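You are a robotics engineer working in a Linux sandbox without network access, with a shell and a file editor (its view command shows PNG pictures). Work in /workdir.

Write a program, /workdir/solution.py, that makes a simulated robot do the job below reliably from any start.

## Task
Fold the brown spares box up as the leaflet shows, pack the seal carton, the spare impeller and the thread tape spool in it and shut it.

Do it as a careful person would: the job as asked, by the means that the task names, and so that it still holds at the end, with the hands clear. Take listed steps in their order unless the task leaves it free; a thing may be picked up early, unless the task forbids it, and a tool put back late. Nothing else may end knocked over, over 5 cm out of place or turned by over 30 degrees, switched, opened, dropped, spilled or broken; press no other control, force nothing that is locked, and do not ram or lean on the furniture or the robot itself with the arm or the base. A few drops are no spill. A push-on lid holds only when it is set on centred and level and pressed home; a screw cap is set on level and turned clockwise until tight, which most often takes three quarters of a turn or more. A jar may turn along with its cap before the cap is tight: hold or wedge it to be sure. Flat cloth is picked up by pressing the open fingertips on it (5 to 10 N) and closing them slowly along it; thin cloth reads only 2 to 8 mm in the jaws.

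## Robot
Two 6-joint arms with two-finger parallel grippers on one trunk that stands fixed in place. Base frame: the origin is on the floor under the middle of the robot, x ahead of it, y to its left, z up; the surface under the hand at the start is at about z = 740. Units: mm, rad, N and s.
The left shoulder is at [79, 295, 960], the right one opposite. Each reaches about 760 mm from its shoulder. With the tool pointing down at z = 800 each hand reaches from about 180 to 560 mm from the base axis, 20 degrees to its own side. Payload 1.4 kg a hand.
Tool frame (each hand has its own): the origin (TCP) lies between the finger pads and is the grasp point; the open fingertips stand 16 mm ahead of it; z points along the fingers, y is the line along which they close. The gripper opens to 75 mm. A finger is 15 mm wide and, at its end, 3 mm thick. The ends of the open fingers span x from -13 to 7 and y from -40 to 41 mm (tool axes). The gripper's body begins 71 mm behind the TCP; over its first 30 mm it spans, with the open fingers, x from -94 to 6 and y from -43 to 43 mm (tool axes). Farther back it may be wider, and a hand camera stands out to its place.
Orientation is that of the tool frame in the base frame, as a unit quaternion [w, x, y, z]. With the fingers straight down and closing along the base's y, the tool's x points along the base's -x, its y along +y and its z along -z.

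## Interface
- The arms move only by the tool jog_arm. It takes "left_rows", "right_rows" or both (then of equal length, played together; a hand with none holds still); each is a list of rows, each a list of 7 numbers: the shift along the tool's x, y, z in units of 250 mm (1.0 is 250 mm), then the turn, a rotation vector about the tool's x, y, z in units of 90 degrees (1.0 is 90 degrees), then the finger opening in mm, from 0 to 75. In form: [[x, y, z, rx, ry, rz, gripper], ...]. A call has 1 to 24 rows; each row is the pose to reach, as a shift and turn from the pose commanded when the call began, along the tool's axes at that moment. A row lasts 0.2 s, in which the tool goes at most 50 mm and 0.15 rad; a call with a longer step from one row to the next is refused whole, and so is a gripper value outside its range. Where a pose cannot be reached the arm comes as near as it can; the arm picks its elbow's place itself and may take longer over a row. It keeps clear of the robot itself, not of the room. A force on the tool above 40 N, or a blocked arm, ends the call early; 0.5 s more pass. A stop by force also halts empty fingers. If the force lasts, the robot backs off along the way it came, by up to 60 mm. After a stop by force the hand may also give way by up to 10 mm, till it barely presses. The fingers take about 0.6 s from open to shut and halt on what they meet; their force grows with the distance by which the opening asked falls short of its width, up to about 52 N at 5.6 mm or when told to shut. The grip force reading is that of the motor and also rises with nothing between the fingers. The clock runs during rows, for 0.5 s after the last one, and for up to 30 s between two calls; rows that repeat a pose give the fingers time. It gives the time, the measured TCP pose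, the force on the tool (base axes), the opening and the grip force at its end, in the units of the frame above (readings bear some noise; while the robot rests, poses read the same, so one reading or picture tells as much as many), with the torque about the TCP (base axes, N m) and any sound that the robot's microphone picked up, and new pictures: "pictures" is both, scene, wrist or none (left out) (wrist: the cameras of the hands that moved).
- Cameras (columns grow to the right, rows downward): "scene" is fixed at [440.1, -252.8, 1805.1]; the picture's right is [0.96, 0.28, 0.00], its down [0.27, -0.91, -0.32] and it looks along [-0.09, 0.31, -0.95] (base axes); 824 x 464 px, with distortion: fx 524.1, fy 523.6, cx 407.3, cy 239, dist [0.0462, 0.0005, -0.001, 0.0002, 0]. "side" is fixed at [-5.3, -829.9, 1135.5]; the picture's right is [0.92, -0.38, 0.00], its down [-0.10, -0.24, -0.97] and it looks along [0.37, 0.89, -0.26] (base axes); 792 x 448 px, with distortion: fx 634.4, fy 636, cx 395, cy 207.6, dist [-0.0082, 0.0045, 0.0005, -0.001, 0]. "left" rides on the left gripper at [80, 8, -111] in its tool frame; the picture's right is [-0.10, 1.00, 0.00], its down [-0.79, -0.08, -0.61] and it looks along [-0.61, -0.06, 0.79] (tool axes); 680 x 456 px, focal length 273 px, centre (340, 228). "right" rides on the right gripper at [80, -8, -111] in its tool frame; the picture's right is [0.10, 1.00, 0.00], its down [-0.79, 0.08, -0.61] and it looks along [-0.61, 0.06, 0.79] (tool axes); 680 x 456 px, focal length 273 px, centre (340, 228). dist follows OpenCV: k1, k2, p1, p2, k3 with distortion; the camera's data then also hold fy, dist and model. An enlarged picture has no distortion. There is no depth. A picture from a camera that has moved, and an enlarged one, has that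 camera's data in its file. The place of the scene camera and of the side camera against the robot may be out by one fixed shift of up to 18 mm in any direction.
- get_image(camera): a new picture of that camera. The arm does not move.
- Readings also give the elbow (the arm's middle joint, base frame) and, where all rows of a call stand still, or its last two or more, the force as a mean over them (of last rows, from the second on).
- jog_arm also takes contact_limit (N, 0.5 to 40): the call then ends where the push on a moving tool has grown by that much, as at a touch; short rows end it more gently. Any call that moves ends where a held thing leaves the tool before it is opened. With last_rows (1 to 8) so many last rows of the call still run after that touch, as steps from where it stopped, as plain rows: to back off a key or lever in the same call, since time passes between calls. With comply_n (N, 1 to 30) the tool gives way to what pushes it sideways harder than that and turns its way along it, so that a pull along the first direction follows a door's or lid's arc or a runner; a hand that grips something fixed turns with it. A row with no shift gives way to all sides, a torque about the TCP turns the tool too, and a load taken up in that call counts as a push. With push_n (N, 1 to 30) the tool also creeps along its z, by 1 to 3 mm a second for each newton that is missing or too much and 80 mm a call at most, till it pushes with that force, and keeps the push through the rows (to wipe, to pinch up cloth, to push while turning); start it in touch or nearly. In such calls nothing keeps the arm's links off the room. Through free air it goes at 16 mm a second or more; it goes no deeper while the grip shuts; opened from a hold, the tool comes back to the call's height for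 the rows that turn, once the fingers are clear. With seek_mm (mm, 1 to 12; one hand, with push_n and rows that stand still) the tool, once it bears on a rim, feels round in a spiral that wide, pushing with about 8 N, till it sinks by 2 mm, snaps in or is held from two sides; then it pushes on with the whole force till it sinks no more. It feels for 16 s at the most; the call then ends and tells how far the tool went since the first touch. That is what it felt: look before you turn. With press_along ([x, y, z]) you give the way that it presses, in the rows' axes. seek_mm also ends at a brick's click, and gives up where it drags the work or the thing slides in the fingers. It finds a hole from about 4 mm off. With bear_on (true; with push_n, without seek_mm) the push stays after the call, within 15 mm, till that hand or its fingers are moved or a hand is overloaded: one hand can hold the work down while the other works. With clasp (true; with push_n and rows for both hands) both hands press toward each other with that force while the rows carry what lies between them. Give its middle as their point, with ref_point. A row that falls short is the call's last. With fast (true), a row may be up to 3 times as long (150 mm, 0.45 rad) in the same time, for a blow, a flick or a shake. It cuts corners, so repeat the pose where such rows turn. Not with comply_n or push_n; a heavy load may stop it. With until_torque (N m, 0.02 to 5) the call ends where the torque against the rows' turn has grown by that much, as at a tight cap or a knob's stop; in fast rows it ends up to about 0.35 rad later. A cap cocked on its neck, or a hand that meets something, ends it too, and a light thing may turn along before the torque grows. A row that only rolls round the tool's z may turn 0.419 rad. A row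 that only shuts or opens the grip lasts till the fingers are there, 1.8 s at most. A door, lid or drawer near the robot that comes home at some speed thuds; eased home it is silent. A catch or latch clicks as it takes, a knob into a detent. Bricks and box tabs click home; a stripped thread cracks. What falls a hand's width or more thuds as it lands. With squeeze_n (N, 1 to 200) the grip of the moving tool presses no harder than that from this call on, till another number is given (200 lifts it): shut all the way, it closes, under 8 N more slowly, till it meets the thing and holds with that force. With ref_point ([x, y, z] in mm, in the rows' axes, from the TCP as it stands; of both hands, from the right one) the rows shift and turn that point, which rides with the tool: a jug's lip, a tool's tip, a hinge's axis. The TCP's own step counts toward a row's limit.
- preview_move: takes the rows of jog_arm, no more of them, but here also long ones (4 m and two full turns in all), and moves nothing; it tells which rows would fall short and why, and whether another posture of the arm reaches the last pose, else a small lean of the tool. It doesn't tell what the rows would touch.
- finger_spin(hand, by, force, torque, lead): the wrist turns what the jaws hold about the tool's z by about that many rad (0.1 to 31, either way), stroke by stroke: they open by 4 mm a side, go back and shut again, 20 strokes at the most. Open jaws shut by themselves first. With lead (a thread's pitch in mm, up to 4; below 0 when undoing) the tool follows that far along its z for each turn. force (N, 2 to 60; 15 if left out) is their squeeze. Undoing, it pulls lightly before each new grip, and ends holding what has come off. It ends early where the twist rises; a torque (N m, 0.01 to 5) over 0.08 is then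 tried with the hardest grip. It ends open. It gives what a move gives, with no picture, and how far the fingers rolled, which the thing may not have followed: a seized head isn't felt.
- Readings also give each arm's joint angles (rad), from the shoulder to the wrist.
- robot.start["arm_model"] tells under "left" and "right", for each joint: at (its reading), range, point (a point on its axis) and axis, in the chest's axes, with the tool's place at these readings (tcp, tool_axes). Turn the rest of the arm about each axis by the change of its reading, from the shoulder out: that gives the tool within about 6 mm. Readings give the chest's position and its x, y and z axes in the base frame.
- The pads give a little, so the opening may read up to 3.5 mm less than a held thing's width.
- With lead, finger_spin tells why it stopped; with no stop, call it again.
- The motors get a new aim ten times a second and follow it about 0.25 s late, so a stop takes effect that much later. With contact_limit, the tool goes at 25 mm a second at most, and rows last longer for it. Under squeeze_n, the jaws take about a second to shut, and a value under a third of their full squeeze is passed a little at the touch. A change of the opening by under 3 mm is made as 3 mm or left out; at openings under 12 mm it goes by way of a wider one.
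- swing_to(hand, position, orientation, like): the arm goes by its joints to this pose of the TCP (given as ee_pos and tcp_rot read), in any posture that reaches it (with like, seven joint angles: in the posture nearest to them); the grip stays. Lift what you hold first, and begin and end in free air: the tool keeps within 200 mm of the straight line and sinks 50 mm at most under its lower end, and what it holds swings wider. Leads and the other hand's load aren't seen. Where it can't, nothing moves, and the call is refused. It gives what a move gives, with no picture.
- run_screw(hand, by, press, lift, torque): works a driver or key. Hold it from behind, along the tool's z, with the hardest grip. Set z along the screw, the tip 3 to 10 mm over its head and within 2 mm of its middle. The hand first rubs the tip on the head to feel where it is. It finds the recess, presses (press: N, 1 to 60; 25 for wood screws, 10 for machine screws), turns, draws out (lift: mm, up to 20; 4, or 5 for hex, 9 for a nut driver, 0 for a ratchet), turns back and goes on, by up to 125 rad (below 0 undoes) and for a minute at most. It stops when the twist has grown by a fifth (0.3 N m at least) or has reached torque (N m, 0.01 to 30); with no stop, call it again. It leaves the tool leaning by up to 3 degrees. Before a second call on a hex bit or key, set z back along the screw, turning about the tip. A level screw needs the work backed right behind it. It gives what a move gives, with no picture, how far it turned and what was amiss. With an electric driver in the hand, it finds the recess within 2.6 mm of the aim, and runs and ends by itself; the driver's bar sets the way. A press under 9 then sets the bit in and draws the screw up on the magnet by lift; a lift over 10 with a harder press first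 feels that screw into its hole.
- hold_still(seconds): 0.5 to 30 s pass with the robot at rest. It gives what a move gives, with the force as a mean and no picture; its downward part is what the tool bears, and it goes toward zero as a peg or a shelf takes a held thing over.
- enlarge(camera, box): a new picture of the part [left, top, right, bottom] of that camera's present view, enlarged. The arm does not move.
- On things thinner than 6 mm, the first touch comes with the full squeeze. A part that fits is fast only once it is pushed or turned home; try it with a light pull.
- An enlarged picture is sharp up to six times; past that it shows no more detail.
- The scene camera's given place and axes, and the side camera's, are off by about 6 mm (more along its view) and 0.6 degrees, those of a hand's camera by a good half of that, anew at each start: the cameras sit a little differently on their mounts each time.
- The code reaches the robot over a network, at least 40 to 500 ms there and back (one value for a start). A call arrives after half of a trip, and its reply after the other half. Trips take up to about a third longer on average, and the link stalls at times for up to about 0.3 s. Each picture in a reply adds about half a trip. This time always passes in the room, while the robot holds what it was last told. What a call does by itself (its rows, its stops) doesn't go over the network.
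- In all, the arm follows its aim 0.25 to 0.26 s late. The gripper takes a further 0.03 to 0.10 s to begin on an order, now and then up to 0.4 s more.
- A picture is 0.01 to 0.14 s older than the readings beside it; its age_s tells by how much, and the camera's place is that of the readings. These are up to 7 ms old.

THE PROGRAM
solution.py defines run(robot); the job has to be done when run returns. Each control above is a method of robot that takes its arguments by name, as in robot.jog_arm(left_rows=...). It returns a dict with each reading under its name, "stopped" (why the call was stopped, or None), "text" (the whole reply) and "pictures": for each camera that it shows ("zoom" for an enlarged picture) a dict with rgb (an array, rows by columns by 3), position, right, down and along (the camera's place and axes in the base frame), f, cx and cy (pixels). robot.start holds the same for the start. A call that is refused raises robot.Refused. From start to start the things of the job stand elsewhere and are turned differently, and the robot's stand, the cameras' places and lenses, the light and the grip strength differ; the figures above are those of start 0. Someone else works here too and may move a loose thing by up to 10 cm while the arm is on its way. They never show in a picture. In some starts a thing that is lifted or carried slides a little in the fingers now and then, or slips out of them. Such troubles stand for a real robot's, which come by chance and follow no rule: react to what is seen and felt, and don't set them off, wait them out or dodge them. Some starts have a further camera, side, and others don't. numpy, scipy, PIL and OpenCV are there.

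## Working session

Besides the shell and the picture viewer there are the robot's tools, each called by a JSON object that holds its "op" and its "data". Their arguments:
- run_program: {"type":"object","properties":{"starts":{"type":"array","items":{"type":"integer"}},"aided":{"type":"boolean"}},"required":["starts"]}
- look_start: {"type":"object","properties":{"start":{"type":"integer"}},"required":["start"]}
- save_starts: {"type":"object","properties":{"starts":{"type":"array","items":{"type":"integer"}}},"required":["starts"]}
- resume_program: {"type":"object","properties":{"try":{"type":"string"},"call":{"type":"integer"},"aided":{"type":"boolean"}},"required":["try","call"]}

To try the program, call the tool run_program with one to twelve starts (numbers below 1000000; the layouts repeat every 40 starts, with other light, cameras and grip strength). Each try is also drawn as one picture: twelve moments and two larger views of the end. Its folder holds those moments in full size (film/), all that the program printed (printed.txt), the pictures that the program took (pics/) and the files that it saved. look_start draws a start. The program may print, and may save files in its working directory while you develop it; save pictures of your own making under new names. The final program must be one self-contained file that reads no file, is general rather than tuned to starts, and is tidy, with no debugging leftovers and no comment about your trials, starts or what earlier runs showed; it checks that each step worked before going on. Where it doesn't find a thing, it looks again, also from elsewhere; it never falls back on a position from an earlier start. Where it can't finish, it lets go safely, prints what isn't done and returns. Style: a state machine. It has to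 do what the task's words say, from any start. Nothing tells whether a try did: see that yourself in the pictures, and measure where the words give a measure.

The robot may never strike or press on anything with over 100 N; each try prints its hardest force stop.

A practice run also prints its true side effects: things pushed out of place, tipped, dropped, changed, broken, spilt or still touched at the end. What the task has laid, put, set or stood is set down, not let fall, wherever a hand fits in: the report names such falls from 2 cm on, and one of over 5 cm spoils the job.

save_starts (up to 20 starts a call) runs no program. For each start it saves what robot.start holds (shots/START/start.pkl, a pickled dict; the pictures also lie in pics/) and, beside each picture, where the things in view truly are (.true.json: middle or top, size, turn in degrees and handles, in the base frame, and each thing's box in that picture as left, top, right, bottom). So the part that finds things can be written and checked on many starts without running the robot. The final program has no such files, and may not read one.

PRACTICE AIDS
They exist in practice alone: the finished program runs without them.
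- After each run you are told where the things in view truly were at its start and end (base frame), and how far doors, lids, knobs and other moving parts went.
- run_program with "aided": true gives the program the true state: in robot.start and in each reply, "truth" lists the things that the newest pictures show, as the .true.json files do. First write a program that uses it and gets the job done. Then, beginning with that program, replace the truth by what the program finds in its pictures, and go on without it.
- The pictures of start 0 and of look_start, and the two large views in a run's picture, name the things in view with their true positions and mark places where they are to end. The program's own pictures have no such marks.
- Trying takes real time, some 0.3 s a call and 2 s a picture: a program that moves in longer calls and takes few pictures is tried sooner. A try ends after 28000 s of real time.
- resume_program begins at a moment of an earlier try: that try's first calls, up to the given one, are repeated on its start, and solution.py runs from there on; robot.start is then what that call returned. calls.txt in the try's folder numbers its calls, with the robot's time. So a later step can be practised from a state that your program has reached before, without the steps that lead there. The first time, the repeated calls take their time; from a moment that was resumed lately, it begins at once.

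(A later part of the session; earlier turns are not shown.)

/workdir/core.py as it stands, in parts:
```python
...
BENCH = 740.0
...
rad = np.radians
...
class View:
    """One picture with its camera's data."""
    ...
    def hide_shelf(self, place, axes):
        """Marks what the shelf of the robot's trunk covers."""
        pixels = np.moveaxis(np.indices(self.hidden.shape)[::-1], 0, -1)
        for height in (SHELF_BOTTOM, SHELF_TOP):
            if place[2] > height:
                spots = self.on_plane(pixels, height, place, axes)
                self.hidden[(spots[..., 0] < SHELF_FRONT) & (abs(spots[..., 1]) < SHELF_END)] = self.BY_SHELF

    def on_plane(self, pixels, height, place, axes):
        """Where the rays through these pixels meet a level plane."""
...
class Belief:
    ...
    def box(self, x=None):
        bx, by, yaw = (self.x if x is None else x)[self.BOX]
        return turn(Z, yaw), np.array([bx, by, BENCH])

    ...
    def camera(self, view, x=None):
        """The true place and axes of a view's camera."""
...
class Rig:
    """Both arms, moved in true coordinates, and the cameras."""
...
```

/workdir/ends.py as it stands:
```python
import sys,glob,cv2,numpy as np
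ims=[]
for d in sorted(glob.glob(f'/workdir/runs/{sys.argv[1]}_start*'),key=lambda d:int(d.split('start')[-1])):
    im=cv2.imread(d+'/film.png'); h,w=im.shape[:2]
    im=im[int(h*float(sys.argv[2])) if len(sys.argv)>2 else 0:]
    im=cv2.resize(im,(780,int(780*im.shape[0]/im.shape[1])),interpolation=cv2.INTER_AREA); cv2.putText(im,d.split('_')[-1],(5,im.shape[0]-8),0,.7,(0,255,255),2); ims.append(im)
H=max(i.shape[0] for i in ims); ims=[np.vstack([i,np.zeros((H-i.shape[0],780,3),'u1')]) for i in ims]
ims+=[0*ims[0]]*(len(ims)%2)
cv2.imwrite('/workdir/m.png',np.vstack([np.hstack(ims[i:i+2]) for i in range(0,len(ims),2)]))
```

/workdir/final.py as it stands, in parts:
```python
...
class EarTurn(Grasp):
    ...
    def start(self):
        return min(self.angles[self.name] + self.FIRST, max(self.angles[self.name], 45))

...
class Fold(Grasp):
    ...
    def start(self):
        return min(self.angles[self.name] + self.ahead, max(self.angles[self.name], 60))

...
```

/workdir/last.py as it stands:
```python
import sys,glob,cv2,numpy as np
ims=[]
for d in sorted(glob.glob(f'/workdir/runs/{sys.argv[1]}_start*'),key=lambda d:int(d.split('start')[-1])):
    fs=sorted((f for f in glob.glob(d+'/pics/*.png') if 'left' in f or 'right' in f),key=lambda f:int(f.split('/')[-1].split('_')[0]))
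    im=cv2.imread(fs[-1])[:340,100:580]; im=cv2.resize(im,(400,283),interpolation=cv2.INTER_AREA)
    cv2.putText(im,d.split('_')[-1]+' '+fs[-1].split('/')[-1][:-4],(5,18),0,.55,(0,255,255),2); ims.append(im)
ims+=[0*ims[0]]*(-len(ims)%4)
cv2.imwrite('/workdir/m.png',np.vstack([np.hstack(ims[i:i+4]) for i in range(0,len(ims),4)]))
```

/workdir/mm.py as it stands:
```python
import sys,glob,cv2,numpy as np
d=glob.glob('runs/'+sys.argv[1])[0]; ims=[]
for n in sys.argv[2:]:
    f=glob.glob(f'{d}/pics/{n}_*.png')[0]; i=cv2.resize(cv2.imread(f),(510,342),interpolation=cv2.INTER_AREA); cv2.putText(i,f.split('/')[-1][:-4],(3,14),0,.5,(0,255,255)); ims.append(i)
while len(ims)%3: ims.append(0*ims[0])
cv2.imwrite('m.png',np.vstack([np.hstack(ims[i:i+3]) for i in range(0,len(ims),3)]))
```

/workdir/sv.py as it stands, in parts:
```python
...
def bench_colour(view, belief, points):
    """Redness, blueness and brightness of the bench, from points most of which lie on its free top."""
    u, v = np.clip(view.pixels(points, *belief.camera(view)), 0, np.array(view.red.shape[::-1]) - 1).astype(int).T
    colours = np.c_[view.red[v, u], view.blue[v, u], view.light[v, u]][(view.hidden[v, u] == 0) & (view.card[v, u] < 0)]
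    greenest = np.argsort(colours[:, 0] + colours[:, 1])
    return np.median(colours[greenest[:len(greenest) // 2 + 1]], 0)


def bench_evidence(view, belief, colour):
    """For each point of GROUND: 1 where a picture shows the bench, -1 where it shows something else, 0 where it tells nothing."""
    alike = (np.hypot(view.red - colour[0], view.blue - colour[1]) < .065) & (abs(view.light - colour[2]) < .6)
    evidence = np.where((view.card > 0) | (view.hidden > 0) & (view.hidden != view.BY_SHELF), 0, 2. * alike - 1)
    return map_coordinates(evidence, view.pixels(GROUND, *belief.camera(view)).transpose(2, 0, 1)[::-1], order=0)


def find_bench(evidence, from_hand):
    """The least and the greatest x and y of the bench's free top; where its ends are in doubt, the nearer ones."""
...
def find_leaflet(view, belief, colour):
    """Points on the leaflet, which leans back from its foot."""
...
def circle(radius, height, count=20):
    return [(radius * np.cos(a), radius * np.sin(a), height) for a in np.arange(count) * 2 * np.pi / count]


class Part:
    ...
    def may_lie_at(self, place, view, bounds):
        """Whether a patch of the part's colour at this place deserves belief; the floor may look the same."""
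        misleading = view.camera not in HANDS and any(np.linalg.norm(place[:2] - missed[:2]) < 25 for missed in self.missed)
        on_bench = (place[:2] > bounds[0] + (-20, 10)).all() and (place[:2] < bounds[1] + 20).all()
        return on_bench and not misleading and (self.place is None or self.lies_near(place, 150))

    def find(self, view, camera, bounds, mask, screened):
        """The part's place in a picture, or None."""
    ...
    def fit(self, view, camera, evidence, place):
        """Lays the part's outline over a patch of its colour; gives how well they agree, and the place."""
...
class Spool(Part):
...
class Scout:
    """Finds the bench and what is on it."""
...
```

View /workdir/m.png

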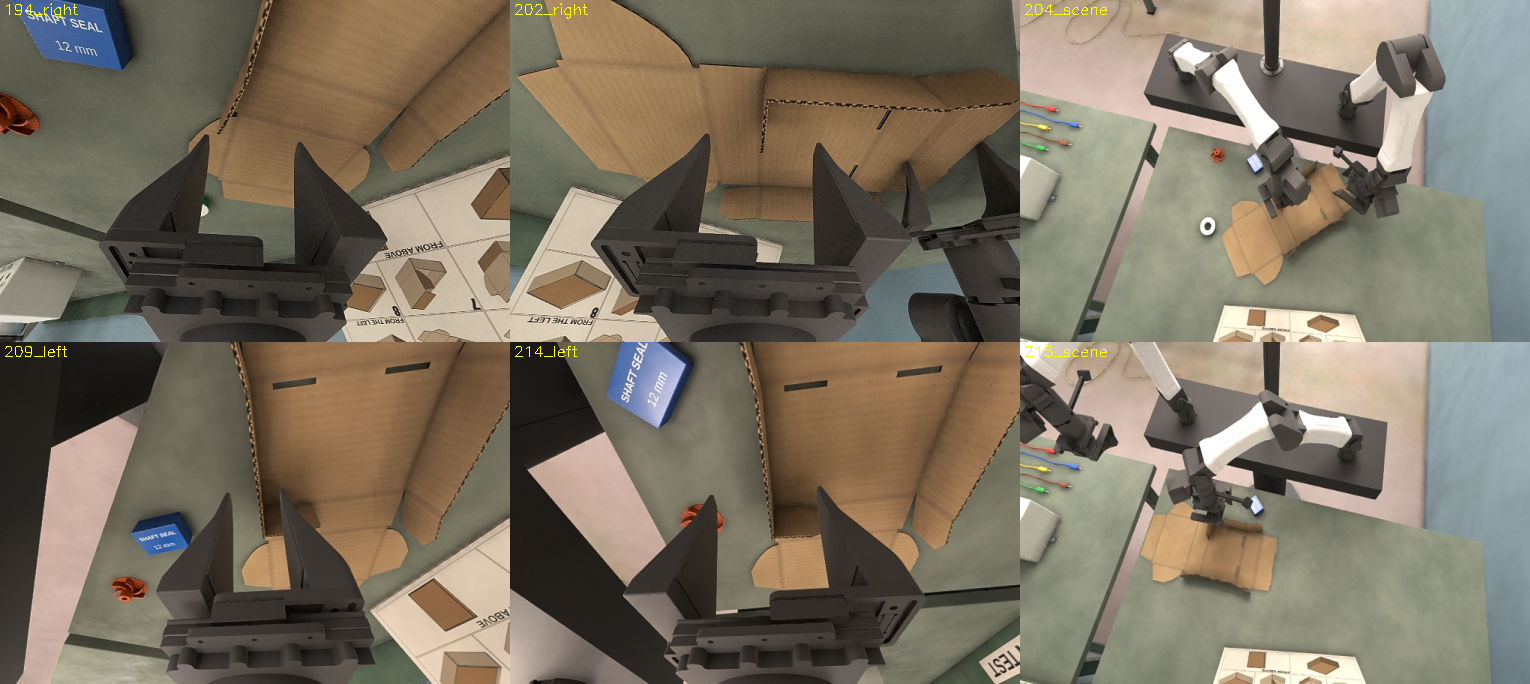

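```bash
cd /workdir && cat sv.py
```

```text
from itertools import islice
from core import *

# ---------------------------------------------------------------- the bench, the leaflet and the parts

BENCH_SIZE = 620, 1192
GROUND = np.stack(np.meshgrid(np.arange(40, 800, 4.), np.arange(-800, 960, 4.), BENCH, indexing='ij'), -1)[:, :, 0]
LEAFLET = np.array([(x, 192 * t, 265 * t) for x in range(-210, 211, 14) for t in np.linspace(0, 1, 24)])


def bench_colour(view, belief, points):
    """Redness, blueness and brightness of the bench, from points most of which lie on its free top."""
    u, v = np.clip(view.pixels(points, *belief.camera(view)), 0, np.array(view.red.shape[::-1]) - 1).astype(int).T
    colours = np.c_[view.red[v, u], view.blue[v, u], view.light[v, u]][(view.hidden[v, u] == 0) & (view.card[v, u] < 0)]
    greenest = np.argsort(colours[:, 0] + colours[:, 1])
    return np.median(colours[greenest[:len(greenest) // 2 + 1]], 0)


def bench_evidence(view, belief, colour):
    """For each point of GROUND: 1 where a picture shows the bench, -1 where it shows something else, 0 where it tells nothing."""
    alike = (np.hypot(view.red - colour[0], view.blue - colour[1]) < .065) & (abs(view.light - colour[2]) < .6)
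    evidence = np.where((view.card > 0) | (view.hidden > 0) & (view.hidden != view.BY_SHELF), 0, 2. * alike - 1)
    return map_coordinates(evidence, view.pixels(GROUND, *belief.camera(view)).transpose(2, 0, 1)[::-1], order=0)


def find_bench(evidence, from_hand):
    """The least and the greatest x and y of the bench's free top; where its ends are in doubt, the nearer ones."""
    xs, ys = GROUND[:, 0, 0], GROUND[0, :, 1]
    front = np.argmax(np.cumsum(evidence[xs < 450][::-1, abs(ys - 50) < 400].mean(1))[::-1])
    rim = -2 * np.ones(10)
    strips = sum(np.minimum(each[front + 8:front + 110].mean(0), .1) for each in (evidence, from_hand))
    fit = np.convolve(strips, np.r_[rim, np.ones(BENCH_SIZE[1] // 4), rim], 'valid')
    ends = ys[np.flatnonzero(fit > fit.max() - 1.5) + len(rim)]
    return np.array([(xs[front], ends.max()), np.add((xs[front], ends.min()), BENCH_SIZE)])


def find_leaflet(view, belief, colour):
    """Points on the leaflet, which leans back from its foot."""
    evidence = np.clip((view.light - colour[2] + 3 * (view.red - colour[0]) - .27) / .1, -1, 1) * (view.card < 0)
    rim = [(x, 192 * t, 265 * t) for x in (-232, 232) for t in np.linspace(0, 1, 12)]
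    rim += [(x, -20, 0) for x in range(-210, 211, 14)]
    place = view.match(evidence, LEAFLET[::7], rim, np.array([640, 150, -np.pi / 2]), (200, 360, rad(48)), (20, 5), *belief.camera(view))
    return LEAFLET @ turn(Z, place[2]).T + [*place[:2], BENCH]


def circle(radius, height, count=20):
    return [(radius * np.cos(a), radius * np.sin(a), height) for a in np.arange(count) * 2 * np.pi / count]


class Part:
    """A thing to be packed. The jaws close along its y; its place is its x, y and yaw."""

    name, corners, slot, is_round = '', None, None, True

    def __init__(self):
        self.place = None
        self.spot = None        # its place in the box frame, once it is packed
        self.aside = None       # where it was laid out of the way
        self.missed = []        # places at which a hand looked for it in vain
        self.corners = np.array(self.corners, float)
        self.width, self.height = np.ptp(self.corners[:, 1:], axis=0)
        footprint = fill(outline_of(self.corners)[:, :2], 6)
        self.body = np.vstack([np.insert(footprint, 2, z, axis=1) for z in np.linspace(0, self.height, 4)])

    def coloured(self, view):
        """Where a picture has this part's colours."""
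        raise NotImplementedError

    def glares(self, view):
        """Where a picture may show this part with a lamp's glare on it."""
        return False

    def directions(self):
        """Those toward which the hand's camera may point while it holds the part to pack it."""
        return range(0, 360, 15 if self.is_round else 180)

    def in_the_way(self):
        """Whether it is packed where a wing or the flap has to come down."""
        outline = self.corners[:, :2] @ turn(Z, self.spot[2])[:2, :2].T + self.spot[:2]
        return abs(outline[:, 0]).max() > 77.5 or outline[:, 1].min() < -52

    def catch(self, outward):
        """How far out from its middle lies the edge of its top over which a fingertip can draw it back."""
        top = self.corners[self.corners[:, 2] == self.height]
        return (top @ turn(Z, self.place[2]).T @ outward).max()

    def points(self, place, shape=None):
        floor = BENCH + CARD * (self.spot is not None)
        return (self.body if shape is None else shape) @ turn(Z, place[2]).T + [*place[:2], floor]

    def outline(self, view, camera, place):
        return cv2.convexHull(view.pixels(self.points(place, self.corners), *camera).clip(-3e3, 3e3).astype('f4'))[:, 0]

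    def share_shown(self, view, camera, mask):
        """How much of the part shows in its colours where it is expected."""
        outline = self.outline(view, camera, self.place).round().astype('i4')
        inside = cv2.fillConvexPoly(np.zeros_like(view.hidden), outline, 1) > 0
        return (mask & inside).sum() / (inside.sum() + 50)

    def lies_near(self, place, distance):
        return self.place is not None and place is not None and np.linalg.norm(place[:2] - self.place[:2]) < distance

    def may_lie_at(self, place, view, bounds):
        """Whether a patch of the part's colour at this place deserves belief; the floor may look the same."""
        misleading = view.camera not in HANDS and any(np.linalg.norm(place[:2] - missed[:2]) < 25 for missed in self.missed)
        on_bench = (place[:2] > bounds[0] + (-20, 10)).all() and (place[:2] < bounds[1] + 20).all()
        return on_bench and not misleading and (self.place is None or self.lies_near(place, 150))

    def find(self, view, camera, bounds, mask, screened):
        """The part's place in a picture, or None."""
        against = np.where(screened, 0, np.where((view.card > 0) | self.glares(view), .3, 1)).astype('f4')
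        patches = cv2.morphologyEx(mask.astype('u1'), cv2.MORPH_CLOSE, np.ones((3, 3)))
        _, labels, stats, middles = cv2.connectedComponentsWithStats(patches)
        best = .55, None
        for label in 1 + np.flatnonzero(stats[1:, 4] > 40):
            place = np.array([*view.on_plane(middles[label], BENCH + self.height / 2, *camera)[:2], 0])
            if self.may_lie_at(place, view, bounds):
                score, place = self.fit(view, camera, (mask & (labels == label)) - against, place)
                best = max(best, (score + .3 * (score > .55 and self.lies_near(place, 25)), place), key=lambda entry: entry[0])
        return best[1]

    def fit(self, view, camera, evidence, place):
        """Lays the part's outline over a patch of its colour; gives how well they agree, and the place."""
        hull = self.outline(view, camera, place)
        size = np.ptp(hull, axis=0).max()
        if not (.25 < (evidence > 0).sum() / (cv2.contourArea(hull) + 1) < 1.6 and size < 300):
            return 0, place
        scale, corner = 60 / size, hull.mean(0) - size
        patch = cv2.warpAffine(evidence, np.c_[scale * np.eye(2), -scale * corner], (120, 120))

        def inside(place):
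            corners = np.round((self.outline(view, camera, place) - corner) * scale * 16).astype('i4')
            return cv2.fillConvexPoly(np.zeros((120, 120), 'u1'), corners, 1, shift=4) > 0

        def best_of(places):
            return max(places, key=lambda place: patch[inside(place)].sum())

        moves = np.eye(3)[:2] if self.is_round else np.diag([1, 1, .04])
        for step in (6, 4, 3, 2, 2, 1, 1, .5, .5):
            if step > 2 and not self.is_round:
                place = best_of([place + yaw * Z for yaw in rad(np.arange(-90, 90, 10))])
            for move in moves:
                place = best_of([place + k * step * move for k in (0, -1, 1, -2, 2)])
        covered = inside(place)
        hits, spilt = patch[covered].clip(0).sum(), patch[~covered].clip(0).sum()
        misses = -patch[covered].clip(None, 0).sum()
        return hits / (hits + misses + spilt + 1) * (hits > .4 * covered.sum()), place


class Carton(Part):
    name, slot, is_round = 'seal carton', (-53, -12), False
    corners = list(product((-20, 20), (-27.5, 27.5), (0, 24)))

    def coloured(self, view):
        return (view.blue > .12) & (view.blue - view.red > .24)

    def glares(self, view):
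        return (view.blue - view.red > .1) | (view.light > 5.4)


class Impeller(Part):
    name, slot = 'spare impeller', (-5, 29)
    corners = circle(26, 0) + circle(25, 11) + circle(7, 22)

    def coloured(self, view):
        return view.red > .42


class Spool(Part):
    name, slot = 'thread tape spool', (44, -16)
    corners = circle(27, 0) + circle(27, 18)

    def catch(self, outward):
        return -10      # the near edge of its hole

    def coloured(self, view):
        around = cv2.morphologyEx(view.light, cv2.MORPH_OPEN, np.ones((21, 21) if view.camera == 'scene' else (71, 71)))
        bright = view.light > np.maximum(around + .33, np.median(view.light[view.hidden == 0]) + .27)
        return bright & (abs(view.red - view.blue) < .27) | (view.red < -.33) & (view.blue < -.17)


class Scout:
    """Finds the bench and what is on it."""

    def __init__(self, rig):
        self.rig, self.belief = rig, rig.belief
        self.bench, self.parts = None, [Impeller(), Carton(), Spool()]

    def survey(self):
        for hand in HANDS:
            self.rig.park(hand)
        self.belief.forget()
        view = self.rig.overview()
        self.belief.x[Belief.BOX] = 440, 100, 0
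        if not self.belief.find_box(view, (220, 360, np.pi), (20, 8, 3)):
            raise Trouble('the blank is not to be seen')
        self.map_bench(view)
        for hand in HANDS:      # the hands' cameras also tell how the scene camera is off
            any(self.belief.explain([glance]) > .8 for glance in self.box_views(hand))
            self.rig.park(hand)
        view = self.rig.overview()
        if not self.belief.see_box(view):
            raise Trouble('the cameras do not agree on where the blank is')
        self.map_bench(view)
        for part in self.parts:
            self.locate(part)

    def map_bench(self, view):
        ring = self.belief.box()[1] + np.vstack([circle(radius, 0, 120) for radius in (190, 240, 290)])
        colour = bench_colour(view, self.belief, ring)
        leaflet = self.rig.obstacles['leaflet'] = find_leaflet(view, self.belief, colour)
        view.hide(leaflet[::3], *self.belief.camera(view), 20)
        evidence, glance = bench_evidence(view, self.belief, colour), self.rig.glance('right')
        glance.hide(leaflet, *self.belief.camera(glance), 20)
        from_hand = bench_evidence(glance, self.belief, bench_colour(glance, self.belief, GROUND[evidence > 0]))
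        self.bench = find_bench(evidence, from_hand)
        self.seen = evidence, from_hand  # dev
        self.bench[1, 1] = max(self.bench[1, 1] - 30, self.rig.REST['left'][0][1] + 85)
        walls = shell([*self.bench[0] - 20, BENCH], [*self.bench[1] + 10, BENCH + 360], 14)
        self.rig.obstacles['walls'] = walls[(walls[:, :2] > self.bench[1] + 9).any(1)]
        self.spot_parts(view)

    def walls_in_front(self, view, camera):
        """Where a picture shows the outsides of the box's panels."""
        (R, t), walls = self.belief.box(), np.zeros_like(view.hidden)
        for name, (Rp, tp) in panel_poses(self.belief.angles()).items():
            if (camera[0] - t - R @ tp) @ R @ Rp[:, 2] < 0:
                corners = (np.insert(PANELS[name][3], 2, 0, axis=1) @ Rp.T + tp) @ R.T + t
                cv2.fillPoly(walls, [view.pixels(corners, *camera).clip(-3e3, 3e3).astype('i4')], 1)
        return walls > 0

    def masks(self, view, camera):
        """Where a picture has each part's colours, and where a part might be behind something."""
        view.hide(self.rig.obstacles['leaflet'], *camera, 20)
        masks = [part.coloured(view) & (view.hidden == 0) for part in self.parts]
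        return masks, np.any([*masks, view.hidden > 0, self.walls_in_front(view, camera)], 0)

    def sight(self, part, view, higher):
        """A part's place as seen by a camera that is higher than believed, or None."""
        place, axes = self.belief.camera(view)
        camera = place + higher * Z, axes
        masks, screened = self.masks(view, camera)
        return part.find(view, camera, self.bench, masks[self.parts.index(part)], screened)

    def spot_parts(self, view):
        """Notes the places of those parts that a picture shows, and gives these parts."""
        camera, (R, t), yaw, seen = self.belief.camera(view), self.belief.box(), self.belief.x[Belief.BOX][2], []
        masks, screened = self.masks(view, camera)
        for part, mask in zip(self.parts, masks):
            if part.spot is not None:
                part.place = np.array([*(R[:2, :2] @ part.spot[:2] + t[:2]), part.spot[2] + yaw])
                share = part.share_shown(view, camera, mask)
                if share > .12 and (share < .6 or view.camera not in HANDS):     # it is there, but does not show its exact place
                    seen.append(part)
                    continue
            place = part.find(view, camera, self.bench, mask, screened)
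            if place is None:
                continue
            if part.lies_near(place, 18) and view.camera not in HANDS and part.share_shown(view, camera, view.hidden > 0) > .1:
                place = part.place.copy()       # half hidden, but still there
            if part.place is not None:      # of the yaws that look alike, the nearest
                place[2] = part.place[2] + (not part.is_round) * ((place[2] - part.place[2] + np.pi / 2) % np.pi - np.pi / 2)
            spot = np.array([*(place[:2] - t[:2]) @ R[:2, :2], place[2] - yaw])
            inside = self.belief.angles()['F'] > 80 and (abs(spot[:2]) < (80, 60)).all()
            if inside or part.spot is None:     # a packed part is sought outside only once it has been missed in the box
                self.put_down(part, place, spot if inside else None)
                seen.append(part)
        return seen

    def put_down(self, part, place, spot=None):
        """Notes where a part lies: on the bench, in the box, or, with no place, nowhere that is known."""
        part.place, part.spot = place, spot
        self.rig.obstacles.pop(part.name, None)
        if place is not None and spot is None:
            self.rig.obstacles[part.name] = part.points(place)

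    def packed_beside(self, part):
        """The other parts in the box, as seen from above in its frame."""
        return [each.points(each.spot)[:, :2] for each in self.parts if each.spot is not None and each is not part]

    def viewpoints(self, hand, target):
        """Takes a hand to one pose after the other from which its camera sees a point of the bench."""
        chain = self.rig.arms[hand].chain
        self.rig.park(other(hand))
        for swerve, back, up in ((0, 60, 160), (40, 110, 150), (-40, 110, 150), (0, 220, 200), (0, 60, 230)):
            away = (chain.foot - target) * [1, 1, 0]
            back, away = max(back, np.linalg.norm(away) - 430), turn(Z, rad(swerve)) @ unit(away)
            tip, R = (target + back * away) * [1, 1, 0] + (BENCH + up) * Z, upright(away, np.clip((back - 130) / 8, 0, 20))
            q = self.rig.solve(hand, tip, R, .05)
            if q is not None and self.rig.clearance(hand, q, 75, self.rig.surroundings(hand)) > 30:
                with suppress(Trouble):
                    self.rig.travel(hand, tip, R, 75)
                    yield self.rig.glance(hand)

    def nearer_hand(self, point):
        return min(HANDS, key=lambda hand: np.linalg.norm(self.rig.arms[hand].chain.foot - point))

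    def box_views(self, hand):
        R, t = self.belief.box()
        return self.viewpoints(hand, t + 30 * R[:, 1])

    def look_round(self, outcomes):
        """Finds the box and the angles of its creases anew, from above and from both sides."""
        bent = {name: angle for name, angle in self.belief.angles().items() if abs(angle) > 8 or any(name in known for known in outcomes)}
        guesses, views = [{**bent, **outcome} for outcome in ({}, *outcomes)], [self.rig.overview()]
        self.belief.box_nudged()
        self.belief.explain(views, guesses)
        for hand in HANDS:
            views += islice(self.box_views(hand), 1)
        self.belief.box_nudged(2, 1)
        if self.belief.explain(views, guesses, 1) < .5:
            self.belief.doubt_calibration()
            raise Trouble('the box is not to be made out')

    def count_packed(self):
        """Looks into the open box; a part that is not to be seen there has to be searched for."""
        missing, middle = set(self.parts), self.belief.box()[1]
        for hand in (self.nearer_hand(middle), other(self.nearer_hand(middle))):
            views = self.viewpoints(hand, middle)
            while missing and (view := next(views, None)):
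                if self.belief.explain([view]):
                    missing -= set(self.spot_parts(view))
        missing -= set(self.spot_parts(self.rig.overview()))
        for part in missing:
            self.put_down(part, None)

    def locate(self, part):
        """Searches the bench and the box for a part whose place is not known."""
        if part.place is not None:
            return
        for hand in HANDS:
            self.rig.park(hand)
        if part in self.spot_parts(self.rig.overview()):
            return
        targets = [self.belief.box()[1]]
        targets += [np.array([*self.bench[0] + (x, y), BENCH]) for y in (160, 420, 700, 980) for x in (130, 380)]
        for count, target in product((1, 3), targets):
            if any(part in self.spot_parts(view) for view in islice(self.viewpoints(self.nearer_hand(target), target), count)):
                return
        raise Trouble(f'the {part.name} is not to be seen')
```

{"op": "save_starts", "data": {"starts": [344]}}

```text
shots/344: start.pkl, pics/000_scene.true.json, pics/000_right.true.json, pics/000_left.true.json, pics/000_side.true.json
```

```bash
cd /workdir && sed -n "$(grep -n '^class View' core.py | cut -d: -f1),+78p" core.py; cat t_parts.py | head -40
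```

```text
class View:
    """One picture with its camera's data."""

    BY_SHELF = 2    # in the map of what is hidden; all else that hides is 1

    def __init__(self, picture, camera):
        self.camera, self.rgb = camera, picture['rgb']
        axes = np.array([picture['right'], picture['down'], picture['along']], float)
        self.axes, self.place = Rotation.from_matrix(axes).as_matrix(), np.array(picture['position'], float)
        self.focal = np.array([picture['f'], picture.get('fy', picture['f'])])
        self.centre = np.array([picture['cx'], picture['cy']]) - 0.5
        self.lens = picture.get('dist')
        smooth = cv2.GaussianBlur(self.rgb.astype('f4'), (0, 0), 0.8)
        smooth *= self.white_balance(smooth)
        self.brown = smooth[..., 0] - smooth[..., 2]
        tint = np.log(smooth + 6)
        self.red, self.light, self.blue = tint[..., 0] - tint[..., 1], tint[..., 1], tint[..., 2] - tint[..., 1]
        self.card = np.where(self.red < .45, np.clip((self.red - self.blue - .26) / .08, -1, 1), -1)
        self.hidden = np.zeros(self.rgb.shape[:2], 'u1')

    def white_balance(self, rgb):
        """The gains that make the gripper, or in the scene picture the trunk's shelf, as grey as they are."""
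        height, width = rgb.shape[:2]
        grey = rgb[int(.78 * height):int(.95 * height), int(.35 * width):int(.65 * width)].reshape(-1, 3)
        if self.camera not in HANDS:
            shelf = np.mgrid[0:130:4, -300:300:4, SHELF_TOP:SHELF_TOP + 1].reshape(3, -1).T
            u, v = self.pixels(shelf, self.place, self.axes).astype(int).T
            shown = (u >= 0) & (u < width) & (v >= 0) & (v < height)
            grey = rgb[v[shown], u[shown]]
        return np.median((grey[:, 1:2] + 1) / (grey + 1), 0) * (1.01, 1, 1.015) if len(grey) > 100 else 1

    def pixels(self, points, place, axes):
        d = (points - place) @ axes.T
        ab = d[..., :2] / np.maximum(d[..., 2:], 1)
        if self.lens is not None:
            k, r2, a, b = self.lens, (ab ** 2).sum(-1, keepdims=True), ab[..., :1], ab[..., 1:]
            ab = ab * (1 + k[0] * r2 + k[1] * r2 * r2) + np.concatenate(
                [2 * k[2] * a * b + k[3] * (r2 + 2 * a * a), k[2] * (r2 + 2 * b * b) + 2 * k[3] * a * b], -1)
        return ab * self.focal + self.centre

    def hide(self, points, place, axes, radius):
        """Marks what balls about these points cover."""
        depth = (points - place) @ axes[2]
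        near = depth > 20
        for (u, v), d in zip(self.pixels(points[near], place, axes).clip(-9e3, 9e3), depth[near]):
            cv2.circle(self.hidden, (int(u), int(v)), int(self.focal[0] * radius / d) + 2, 1, -1)

    def hide_hull(self, points, place, axes):
        hull = cv2.convexHull(self.pixels(points, place, axes).clip(-3e3, 3e3).astype('i4'))
        cv2.fillConvexPoly(self.hidden, hull, 1)
        cv2.polylines(self.hidden, [hull], True, 1, 12)

    def hide_shelf(self, place, axes):
        """Marks what the shelf of the robot's trunk covers."""
        pixels = np.moveaxis(np.indices(self.hidden.shape)[::-1], 0, -1)
        for height in (SHELF_BOTTOM, SHELF_TOP):
            if place[2] > height:
                spots = self.on_plane(pixels, height, place, axes)
                self.hidden[(spots[..., 0] < SHELF_FRONT) & (abs(spots[..., 1]) < SHELF_END)] = self.BY_SHELF

    def on_plane(self, pixels, height, place, axes):
        """Where the rays through these pixels meet a level plane."""
        ab = (np.asarray(pixels, float) - self.centre) / self.focal
        if self.lens is not None:
            bulge = self.lens[0] * (ab ** 2).sum(-1, keepdims=True)
            ab = ab / (1 + bulge / (1 + 2 * bulge))
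        rays = ab @ axes[:2] + axes[2]
        return place + rays * (height - place[2]) / np.minimum(rays[..., 2:], -1e-3)

    def match(self, evidence, inside, outside, near, reach, steps, place, axes):
        """The x, y and yaw within reach of `near` at which points inside and outside a thing best suit the evidence."""
        evidence = np.pad(np.where(self.hidden, 0, evidence), 1)
        points, signs = np.vstack([inside, outside]), np.r_[np.ones(len(inside)), -np.ones(len(outside))]
        for step in steps:
            grid = np.meshgrid(*[np.arange(-r, r + 1, step) for r in reach[:2]], 0)
            shifts = np.stack(grid, -1).reshape(-1, 1, 3) + [*near[:2], BENCH]
            yaws, scores = near[2] + np.arange(-reach[2], reach[2] + 1e-3, step / 150), []
            for yaw in yaws:
                pixels = self.pixels(points @ turn(Z, yaw).T + shifts, place, axes)
from sv import *
import pickle,json,time
np.set_printoptions(precision=1,suppress=True,linewidth=200)
class F: pass
env=pickle.load(open('state/env.pkl','rb')); bad=[]; tt=0
for n in range(40):
    f=F(); f.start=pickle.load(open(f'shots/{n}/start.pkl','rb')); r=Rig(f); B=r.belief; out=f'{n} '
    for c in('scene','left','right'):
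        T={t['name']:t for t in json.load(open(f'shots/{n}/pics/000_{c}.true.json'))['things']}
        v=r.view(f.start['pictures'][c],c)
        if c=='scene':
            b=T['brown spares box']; B.x[B.BOX]=[*b['centre'][:2],rad(b['yaw'])]; col=bench_colour(v,B); v.hide(env[n][1][::3],*B.camera(v),20); bounds=find_bench(v,B,col); out+=f'{bounds.ravel()} d{bounds[0,0]-env[n][0]:.0f} '
        v.hide(env[n][1][::3],*B.camera(v),20); out+=c[0]+':'
        for P in(Carton,Impeller,Spool):
            p=P(); t0=time.time(); pl=p.find(v,B.camera(v),bounds); tt+=time.time()-t0; t=T.get(p.name); t=t if t and 'box' in t else None
            if pl is None:
                if t: 
                    l,tp,rr,bt=t['box']; h=(v.hidden[tp:bt,l:rr]>0).mean(); out+=' -' if h>.3 else ' MISS'
                    if h<=.3: bad.append((n,c,t['box']))
                else: out+=' .'
            elif not t: out+=f' FALSE{pl}'
            else: out+=f" {np.linalg.norm(pl[:2]-t['centre'][:2]):.0f}"+('' if p.is_round else f"/{(deg(pl[2])+90-t['yaw']+90)%180-90:.0f}")
        out+='  '
    print(out if 'MISS' in out or 'FALSE' in out else out.split('s:')[0],end=' | ')
ims=[]
for n,c,(l,t,rr,b) in bad[:24]:
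    i=cv2.imread(f'shots/{n}/pics/000_{c}.png'); i=cv2.resize(i[max(t-15,0):b+15,max(l-15,0):rr+15],(130,130)); cv2.putText(i,f'{n}{c[0]}',(2,12),0,.45,(0,255,255)); ims.append(i)
cv2.imwrite('m.png',np.hstack(ims))
```

```bash
cd /workdir && cat > t344.py <<'EOF'
from sv import *
import pickle,json,sys
np.set_printoptions(precision=1,suppress=True,linewidth=200)
class F: pass
f=F(); f.start=pickle.load(open('shots/344/start.pkl','rb')); r=Rig(f); B=r.belief
B.x[B.BOX]=374,235,rad(-156); S=Scout(r)
ims=[]
for n in('008','021','023','034','098','107','152','160','176','183','204'):
    P=dict(f.start['pictures']['scene']); P['rgb']=cv2.imread(f'runs/124_start344/pics/{n}_scene.png')[...,::-1].copy()
    v=View(P,'scene'); cam=B.camera(v); v.hide_shelf(*cam)
    if n=='008':
        ring=B.box()[1]+np.vstack([circle(radius,0,120) for radius in (190,240,290)]); col=bench_colour(v,B,ring); r.obstacles['leaflet']=find_leaflet(v,B,col)
        ev=bench_evidence(v,B,col); S.bench=find_bench(ev,0*ev); print(S.bench)
    masks,scr=S.masks(v,cam); p=Spool(); m=masks[2]
    patches=cv2.morphologyEx(m.astype('u1'),cv2.MORPH_CLOSE,np.ones((3,3))); _,labels,stats,mid=cv2.connectedComponentsWithStats(patches)
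    against=np.where(scr,0,np.where((v.card>0),.3,1)).astype('f4'); out=[]
    for l in 1+np.flatnonzero(stats[1:,4]>40):
        pl=np.array([*v.on_plane(mid[l],BENCH+9,*cam)[:2],0])
        if p.may_lie_at(pl,v,S.bench):
            s,pl=p.fit(v,cam,(m&(labels==l))-against,pl)
            if s>.3: out.append((round(float(s),2),pl[:2].round().tolist(),int(stats[l,4])))
    print(n,out,'->',p.find(v,cam,S.bench,m,scr))
    if n in('008','023','204'):
        im=P['rgb'][...,::-1].copy(); im[m]=(255,0,255); ims.append(im)
cv2.imwrite('m.png',np.vstack(ims)); print(ims[0].shape)
EOF
python t344.py
```

```text
[[ 204. -348.]
 [ 824.  840.]]
008 [(0.78, [265.0, 18.0], 247), (0.61, [490.0, -99.0], 342)] -> [264.6  17.8   0. ]
021 [(0.78, [265.0, 18.0], 247), (0.61, [490.0, -99.0], 342)] -> [264.6  17.7   0. ]
023 [(0.78, [265.0, 18.0], 248), (0.61, [490.0, -99.0], 342)] -> [264.7  17.8   0. ]
034 [(0.78, [264.0, 17.0], 242), (0.61, [490.0, -99.0], 341)] -> [264.3  17.5   0. ]
098 [(0.78, [264.0, 18.0], 251), (0.61, [490.0, -99.0], 342)] -> [264.5  17.8   0. ]
107 [(0.6, [491.0, -96.0], 339)] -> [490.9 -95.7   0. ]
152 [(0.78, [265.0, 18.0], 247), (0.61, [491.0, -96.0], 343)] -> [264.7  17.8   0. ]
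160 [(0.78, [265.0, 18.0], 246), (0.61, [490.0, -99.0], 341)] -> [264.7  17.9   0. ]
176 [(0.77, [265.0, 18.0], 248), (0.61, [490.0, -99.0], 342)] -> [264.7  17.9   0. ]
183 [(0.78, [264.0, 18.0], 246), (0.61, [490.0, -99.0], 342)] -> [264.4  17.7   0. ]
204 [(0.78, [263.0, 17.0], 238), (0.61, [491.0, -96.0], 341)] -> [263.3  17.2   0. ]
(464, 824, 3)
```

View /workdir/m.png

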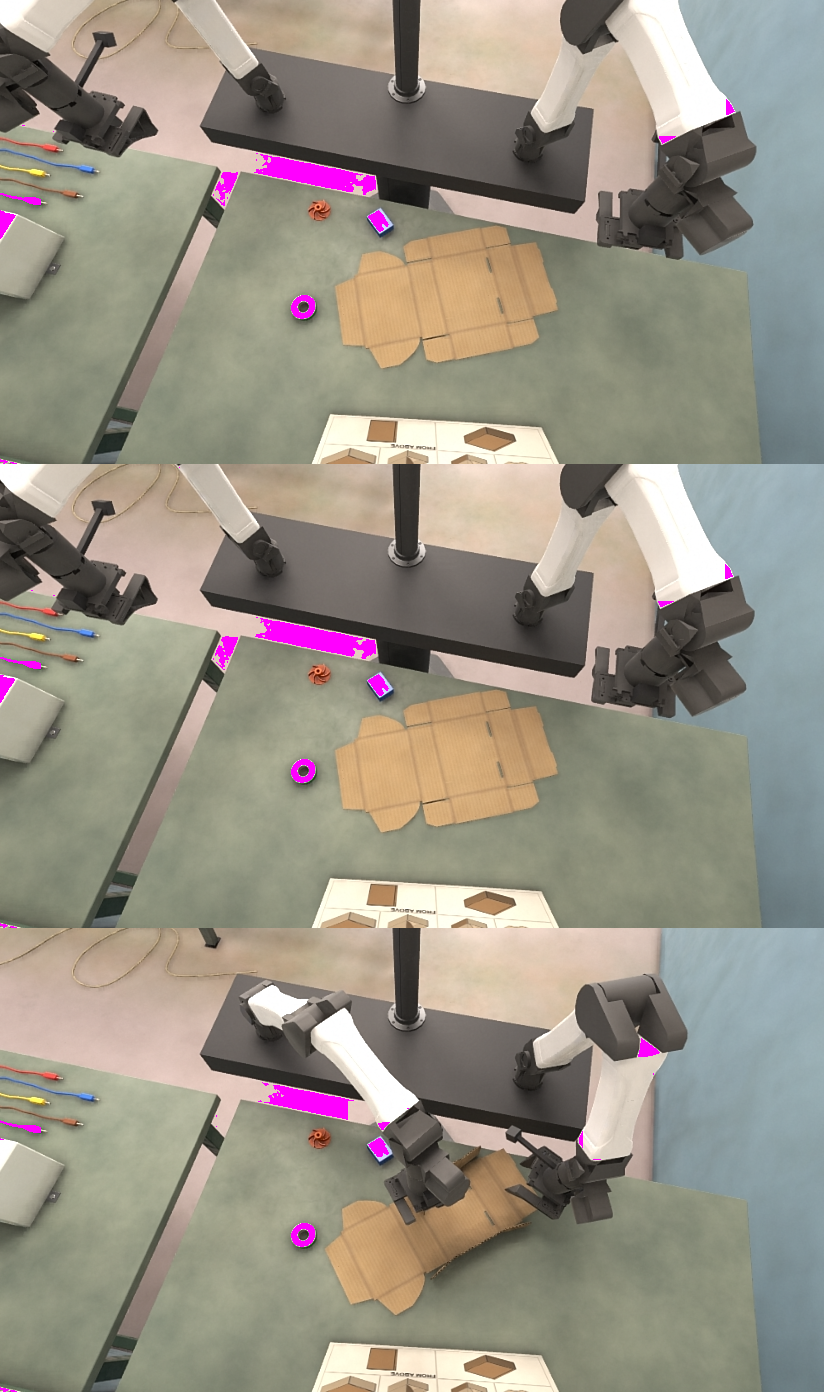

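```bash
cd /workdir; python mm.py 124_start344 335 346 348 366 368 386 390 400 429; sed -n 326,384p runs/124_start344/calls.txt | awk '{printf "%s %s %s; ", $1,$2,substr($4,1,4)}'; sed -n 335,378p job.py; ls runs/124_start344/pics/346*; cat runs/124_start344/pics/346_left.json
```

```text
326 846.6 jog_; 327 846.6 get_; 328 850.7 jog_; 329 850.7 get_; 330 852.9 jog_; 331 856.1 jog_; 332 857.8 jog_; 333 859.7 jog_; 334 861.5 jog_; 335 863.2 jog_; 336 865.0 jog_; 337 867.4 jog_; 338 869.5 jog_; 339 871.5 jog_; 340 873.7 jog_; 341 878.2 jog_; 342 883.7 jog_; 343 887.8 jog_; 344 887.9 get_; 345 893.1 jog_; 346 893.2 get_; 347 898.3 jog_; 348 903.8 jog_; 349 904.8 jog_; 350 904.9 get_; 351 908.7 get_; 352 914.5 jog_; 353 915.5 jog_; 354 920.9 jog_; 355 921.9 jog_; 356 921.9 get_; 357 923.8 jog_; 358 924.9 jog_; 359 928.7 jog_; 360 928.8 get_; 361 930.8 jog_; 362 934.0 jog_; 363 935.7 jog_; 364 937.5 jog_; 365 939.3 jog_; 366 941.1 jog_; 367 942.9 jog_; 368 946.3 jog_; 369 947.5 jog_; 370 948.2 jog_; 371 954.8 jog_; 372 957.0 jog_; 373 959.1 jog_; 374 960.9 jog_; 375 962.5 jog_; 376 964.0 jog_; 377 965.6 jog_; 378 967.8 jog_; 379 970.0 jog_; 380 972.4 jog_; 381 974.6 jog_; 382 976.3 jog_; 383 977.9 jog_; 384 979.5 jog_; class Roll(Across):
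    """The front wall: it is raised by its inner wall, its top crease is broken, and its inner wall is rolled over."""

    # the wall's angle, that of both top creases together, the push inward and downward
    RISE = np.array([(0, 65, 0, 0), (15, 58, 5, 1), (35, 45, 5, 2.5), (60, 30, 4, 3), (86, 15, 2.5, 4)])
    # the outer fingertip's height, the hand's tilt, the opening, the push inward and downward
    TUCK = np.array([(48, -40, 75, 3.5, 0), (48, -40, 50, 3, .5), (47, -20, 48, 2, 2), (43, 0, 46, 1, 3), (29, 0, 40, 0, 3.5), (9, 0, 36, 0, 3)])
    RAISED, FLAT, LOW, TOP, AGAIN = 48, 10, 22, 100, (85, 37)      # angles of the wall and of its top while the top crease is broken
    LOCKED = dict(F=89.6, T=81, I=98.4)

    def __init__(self, side, lean):
        super().__init__('F', side, lean)
        self.inner = Across('I', side, lean)
        self.touches = 'F', 'T', 'I', 'LF', 'RF'
        self.outcomes = [dict(zip('FTI', angles)) for angles in (
            (0, 0, 20), (25, 2, 22), (50, 2, 22), (22, 52, 20), (18, 75, 32), (50, 55, 25), (55, 60, 55))] + [self.LOCKED]

    def by_inner_wall(self, wall, bend, radius):
        """The jaws hold the inner wall, their tips so far from its crease."""
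        tips = 55 * ray(wall) + 6.9 * ray(wall + min(bend / 2, 10)) + radius * ray(wall + bend) + [0, 1.5]
        return self.pose(*tips, wall + bend - 90)

    def deep(self, wall, top, back=0):
        """The jaws hold the inner wall and the wall's top as one; their tips lie just short of the top crease."""
        return self.pose(*(55 * ray(wall) + (back + 1) * ray(wall + top) + [0, 1.5]), wall + top - 90)

    def behind(self, wall, off=0, back=0):
        """The jaws are wide open, the outer finger lies behind the wall's top."""
        tilt = np.interp(wall, [40, 80], [-25, self.TUCK[0, 1]])
        top = 55.5 * ray(wall) + 1.5 * ray(wall - 90) + [off, 1.5]
        tip = top - np.interp(wall, [25, 60], [6, 9]) * ray(max(wall, 90 + tilt)) + back * ray(90 + tilt)
        return self.pose(*tip, tilt, 37.5)

    def astride(self, height, tilt, gap):
        """The outer finger keeps the wall upright, the inner one bears on the inner wall."""
        return self.pose(2.5 + tilt / 40, height, tilt, gap / 2)

    def keys(self):
        return [*self.inner.scoop_keys(), (self.by_inner_wall(*self.RISE[-1, :2], 38), 3),
                (self.deep(self.RAISED, self.FLAT, 80), 75), (self.deep(self.LOW, self.TOP), 3), (self.deep(*self.AGAIN), 3),
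                (self.behind(30, 10, 60), 75), (self.behind(30), 75),
                *[(self.astride(*k[:3]), k[2]) for k in self.TUCK[[0, 3]]], *[(self.astride(w, 0, 40), 40) for w in (7, 80)]]


runs/124_start344/pics/346_left.json
runs/124_start344/pics/346_left.png
{"position": [412.4, 322.6, 951.1], "right": [0.2099, 0.8331, -0.5117], "down": [0.7501, 0.1984, 0.6308], "along": [0.6271, -0.5162, -0.5832], "f": 273.4, "cx": 340.0, "cy": 228.0, "age_s": 0.033}
```

View /workdir/m.png

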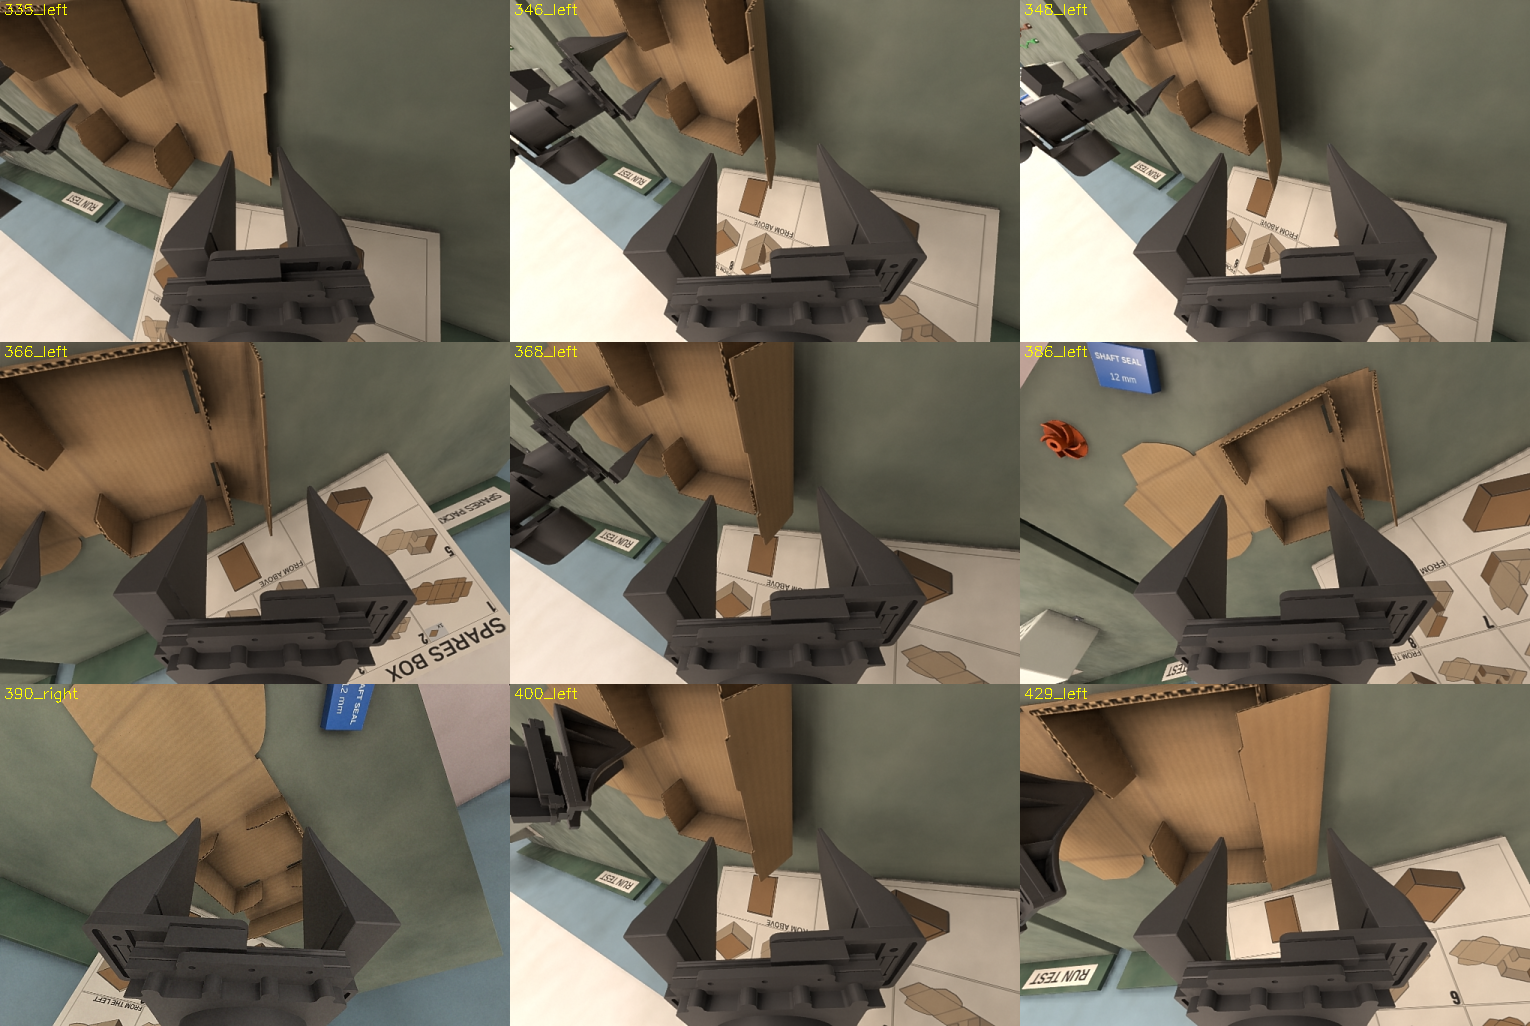

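```bash
cd /workdir && cmp solution.py cand_122.py && echo same && python last.py 124 | tail -80 && python ends.py 124 .62; wc -l core.py sv.py job.py solution.py
```

```text
same
   911 core.py
   340 sv.py
  1591 job.py
  2841 solution.py
  5683 total
```

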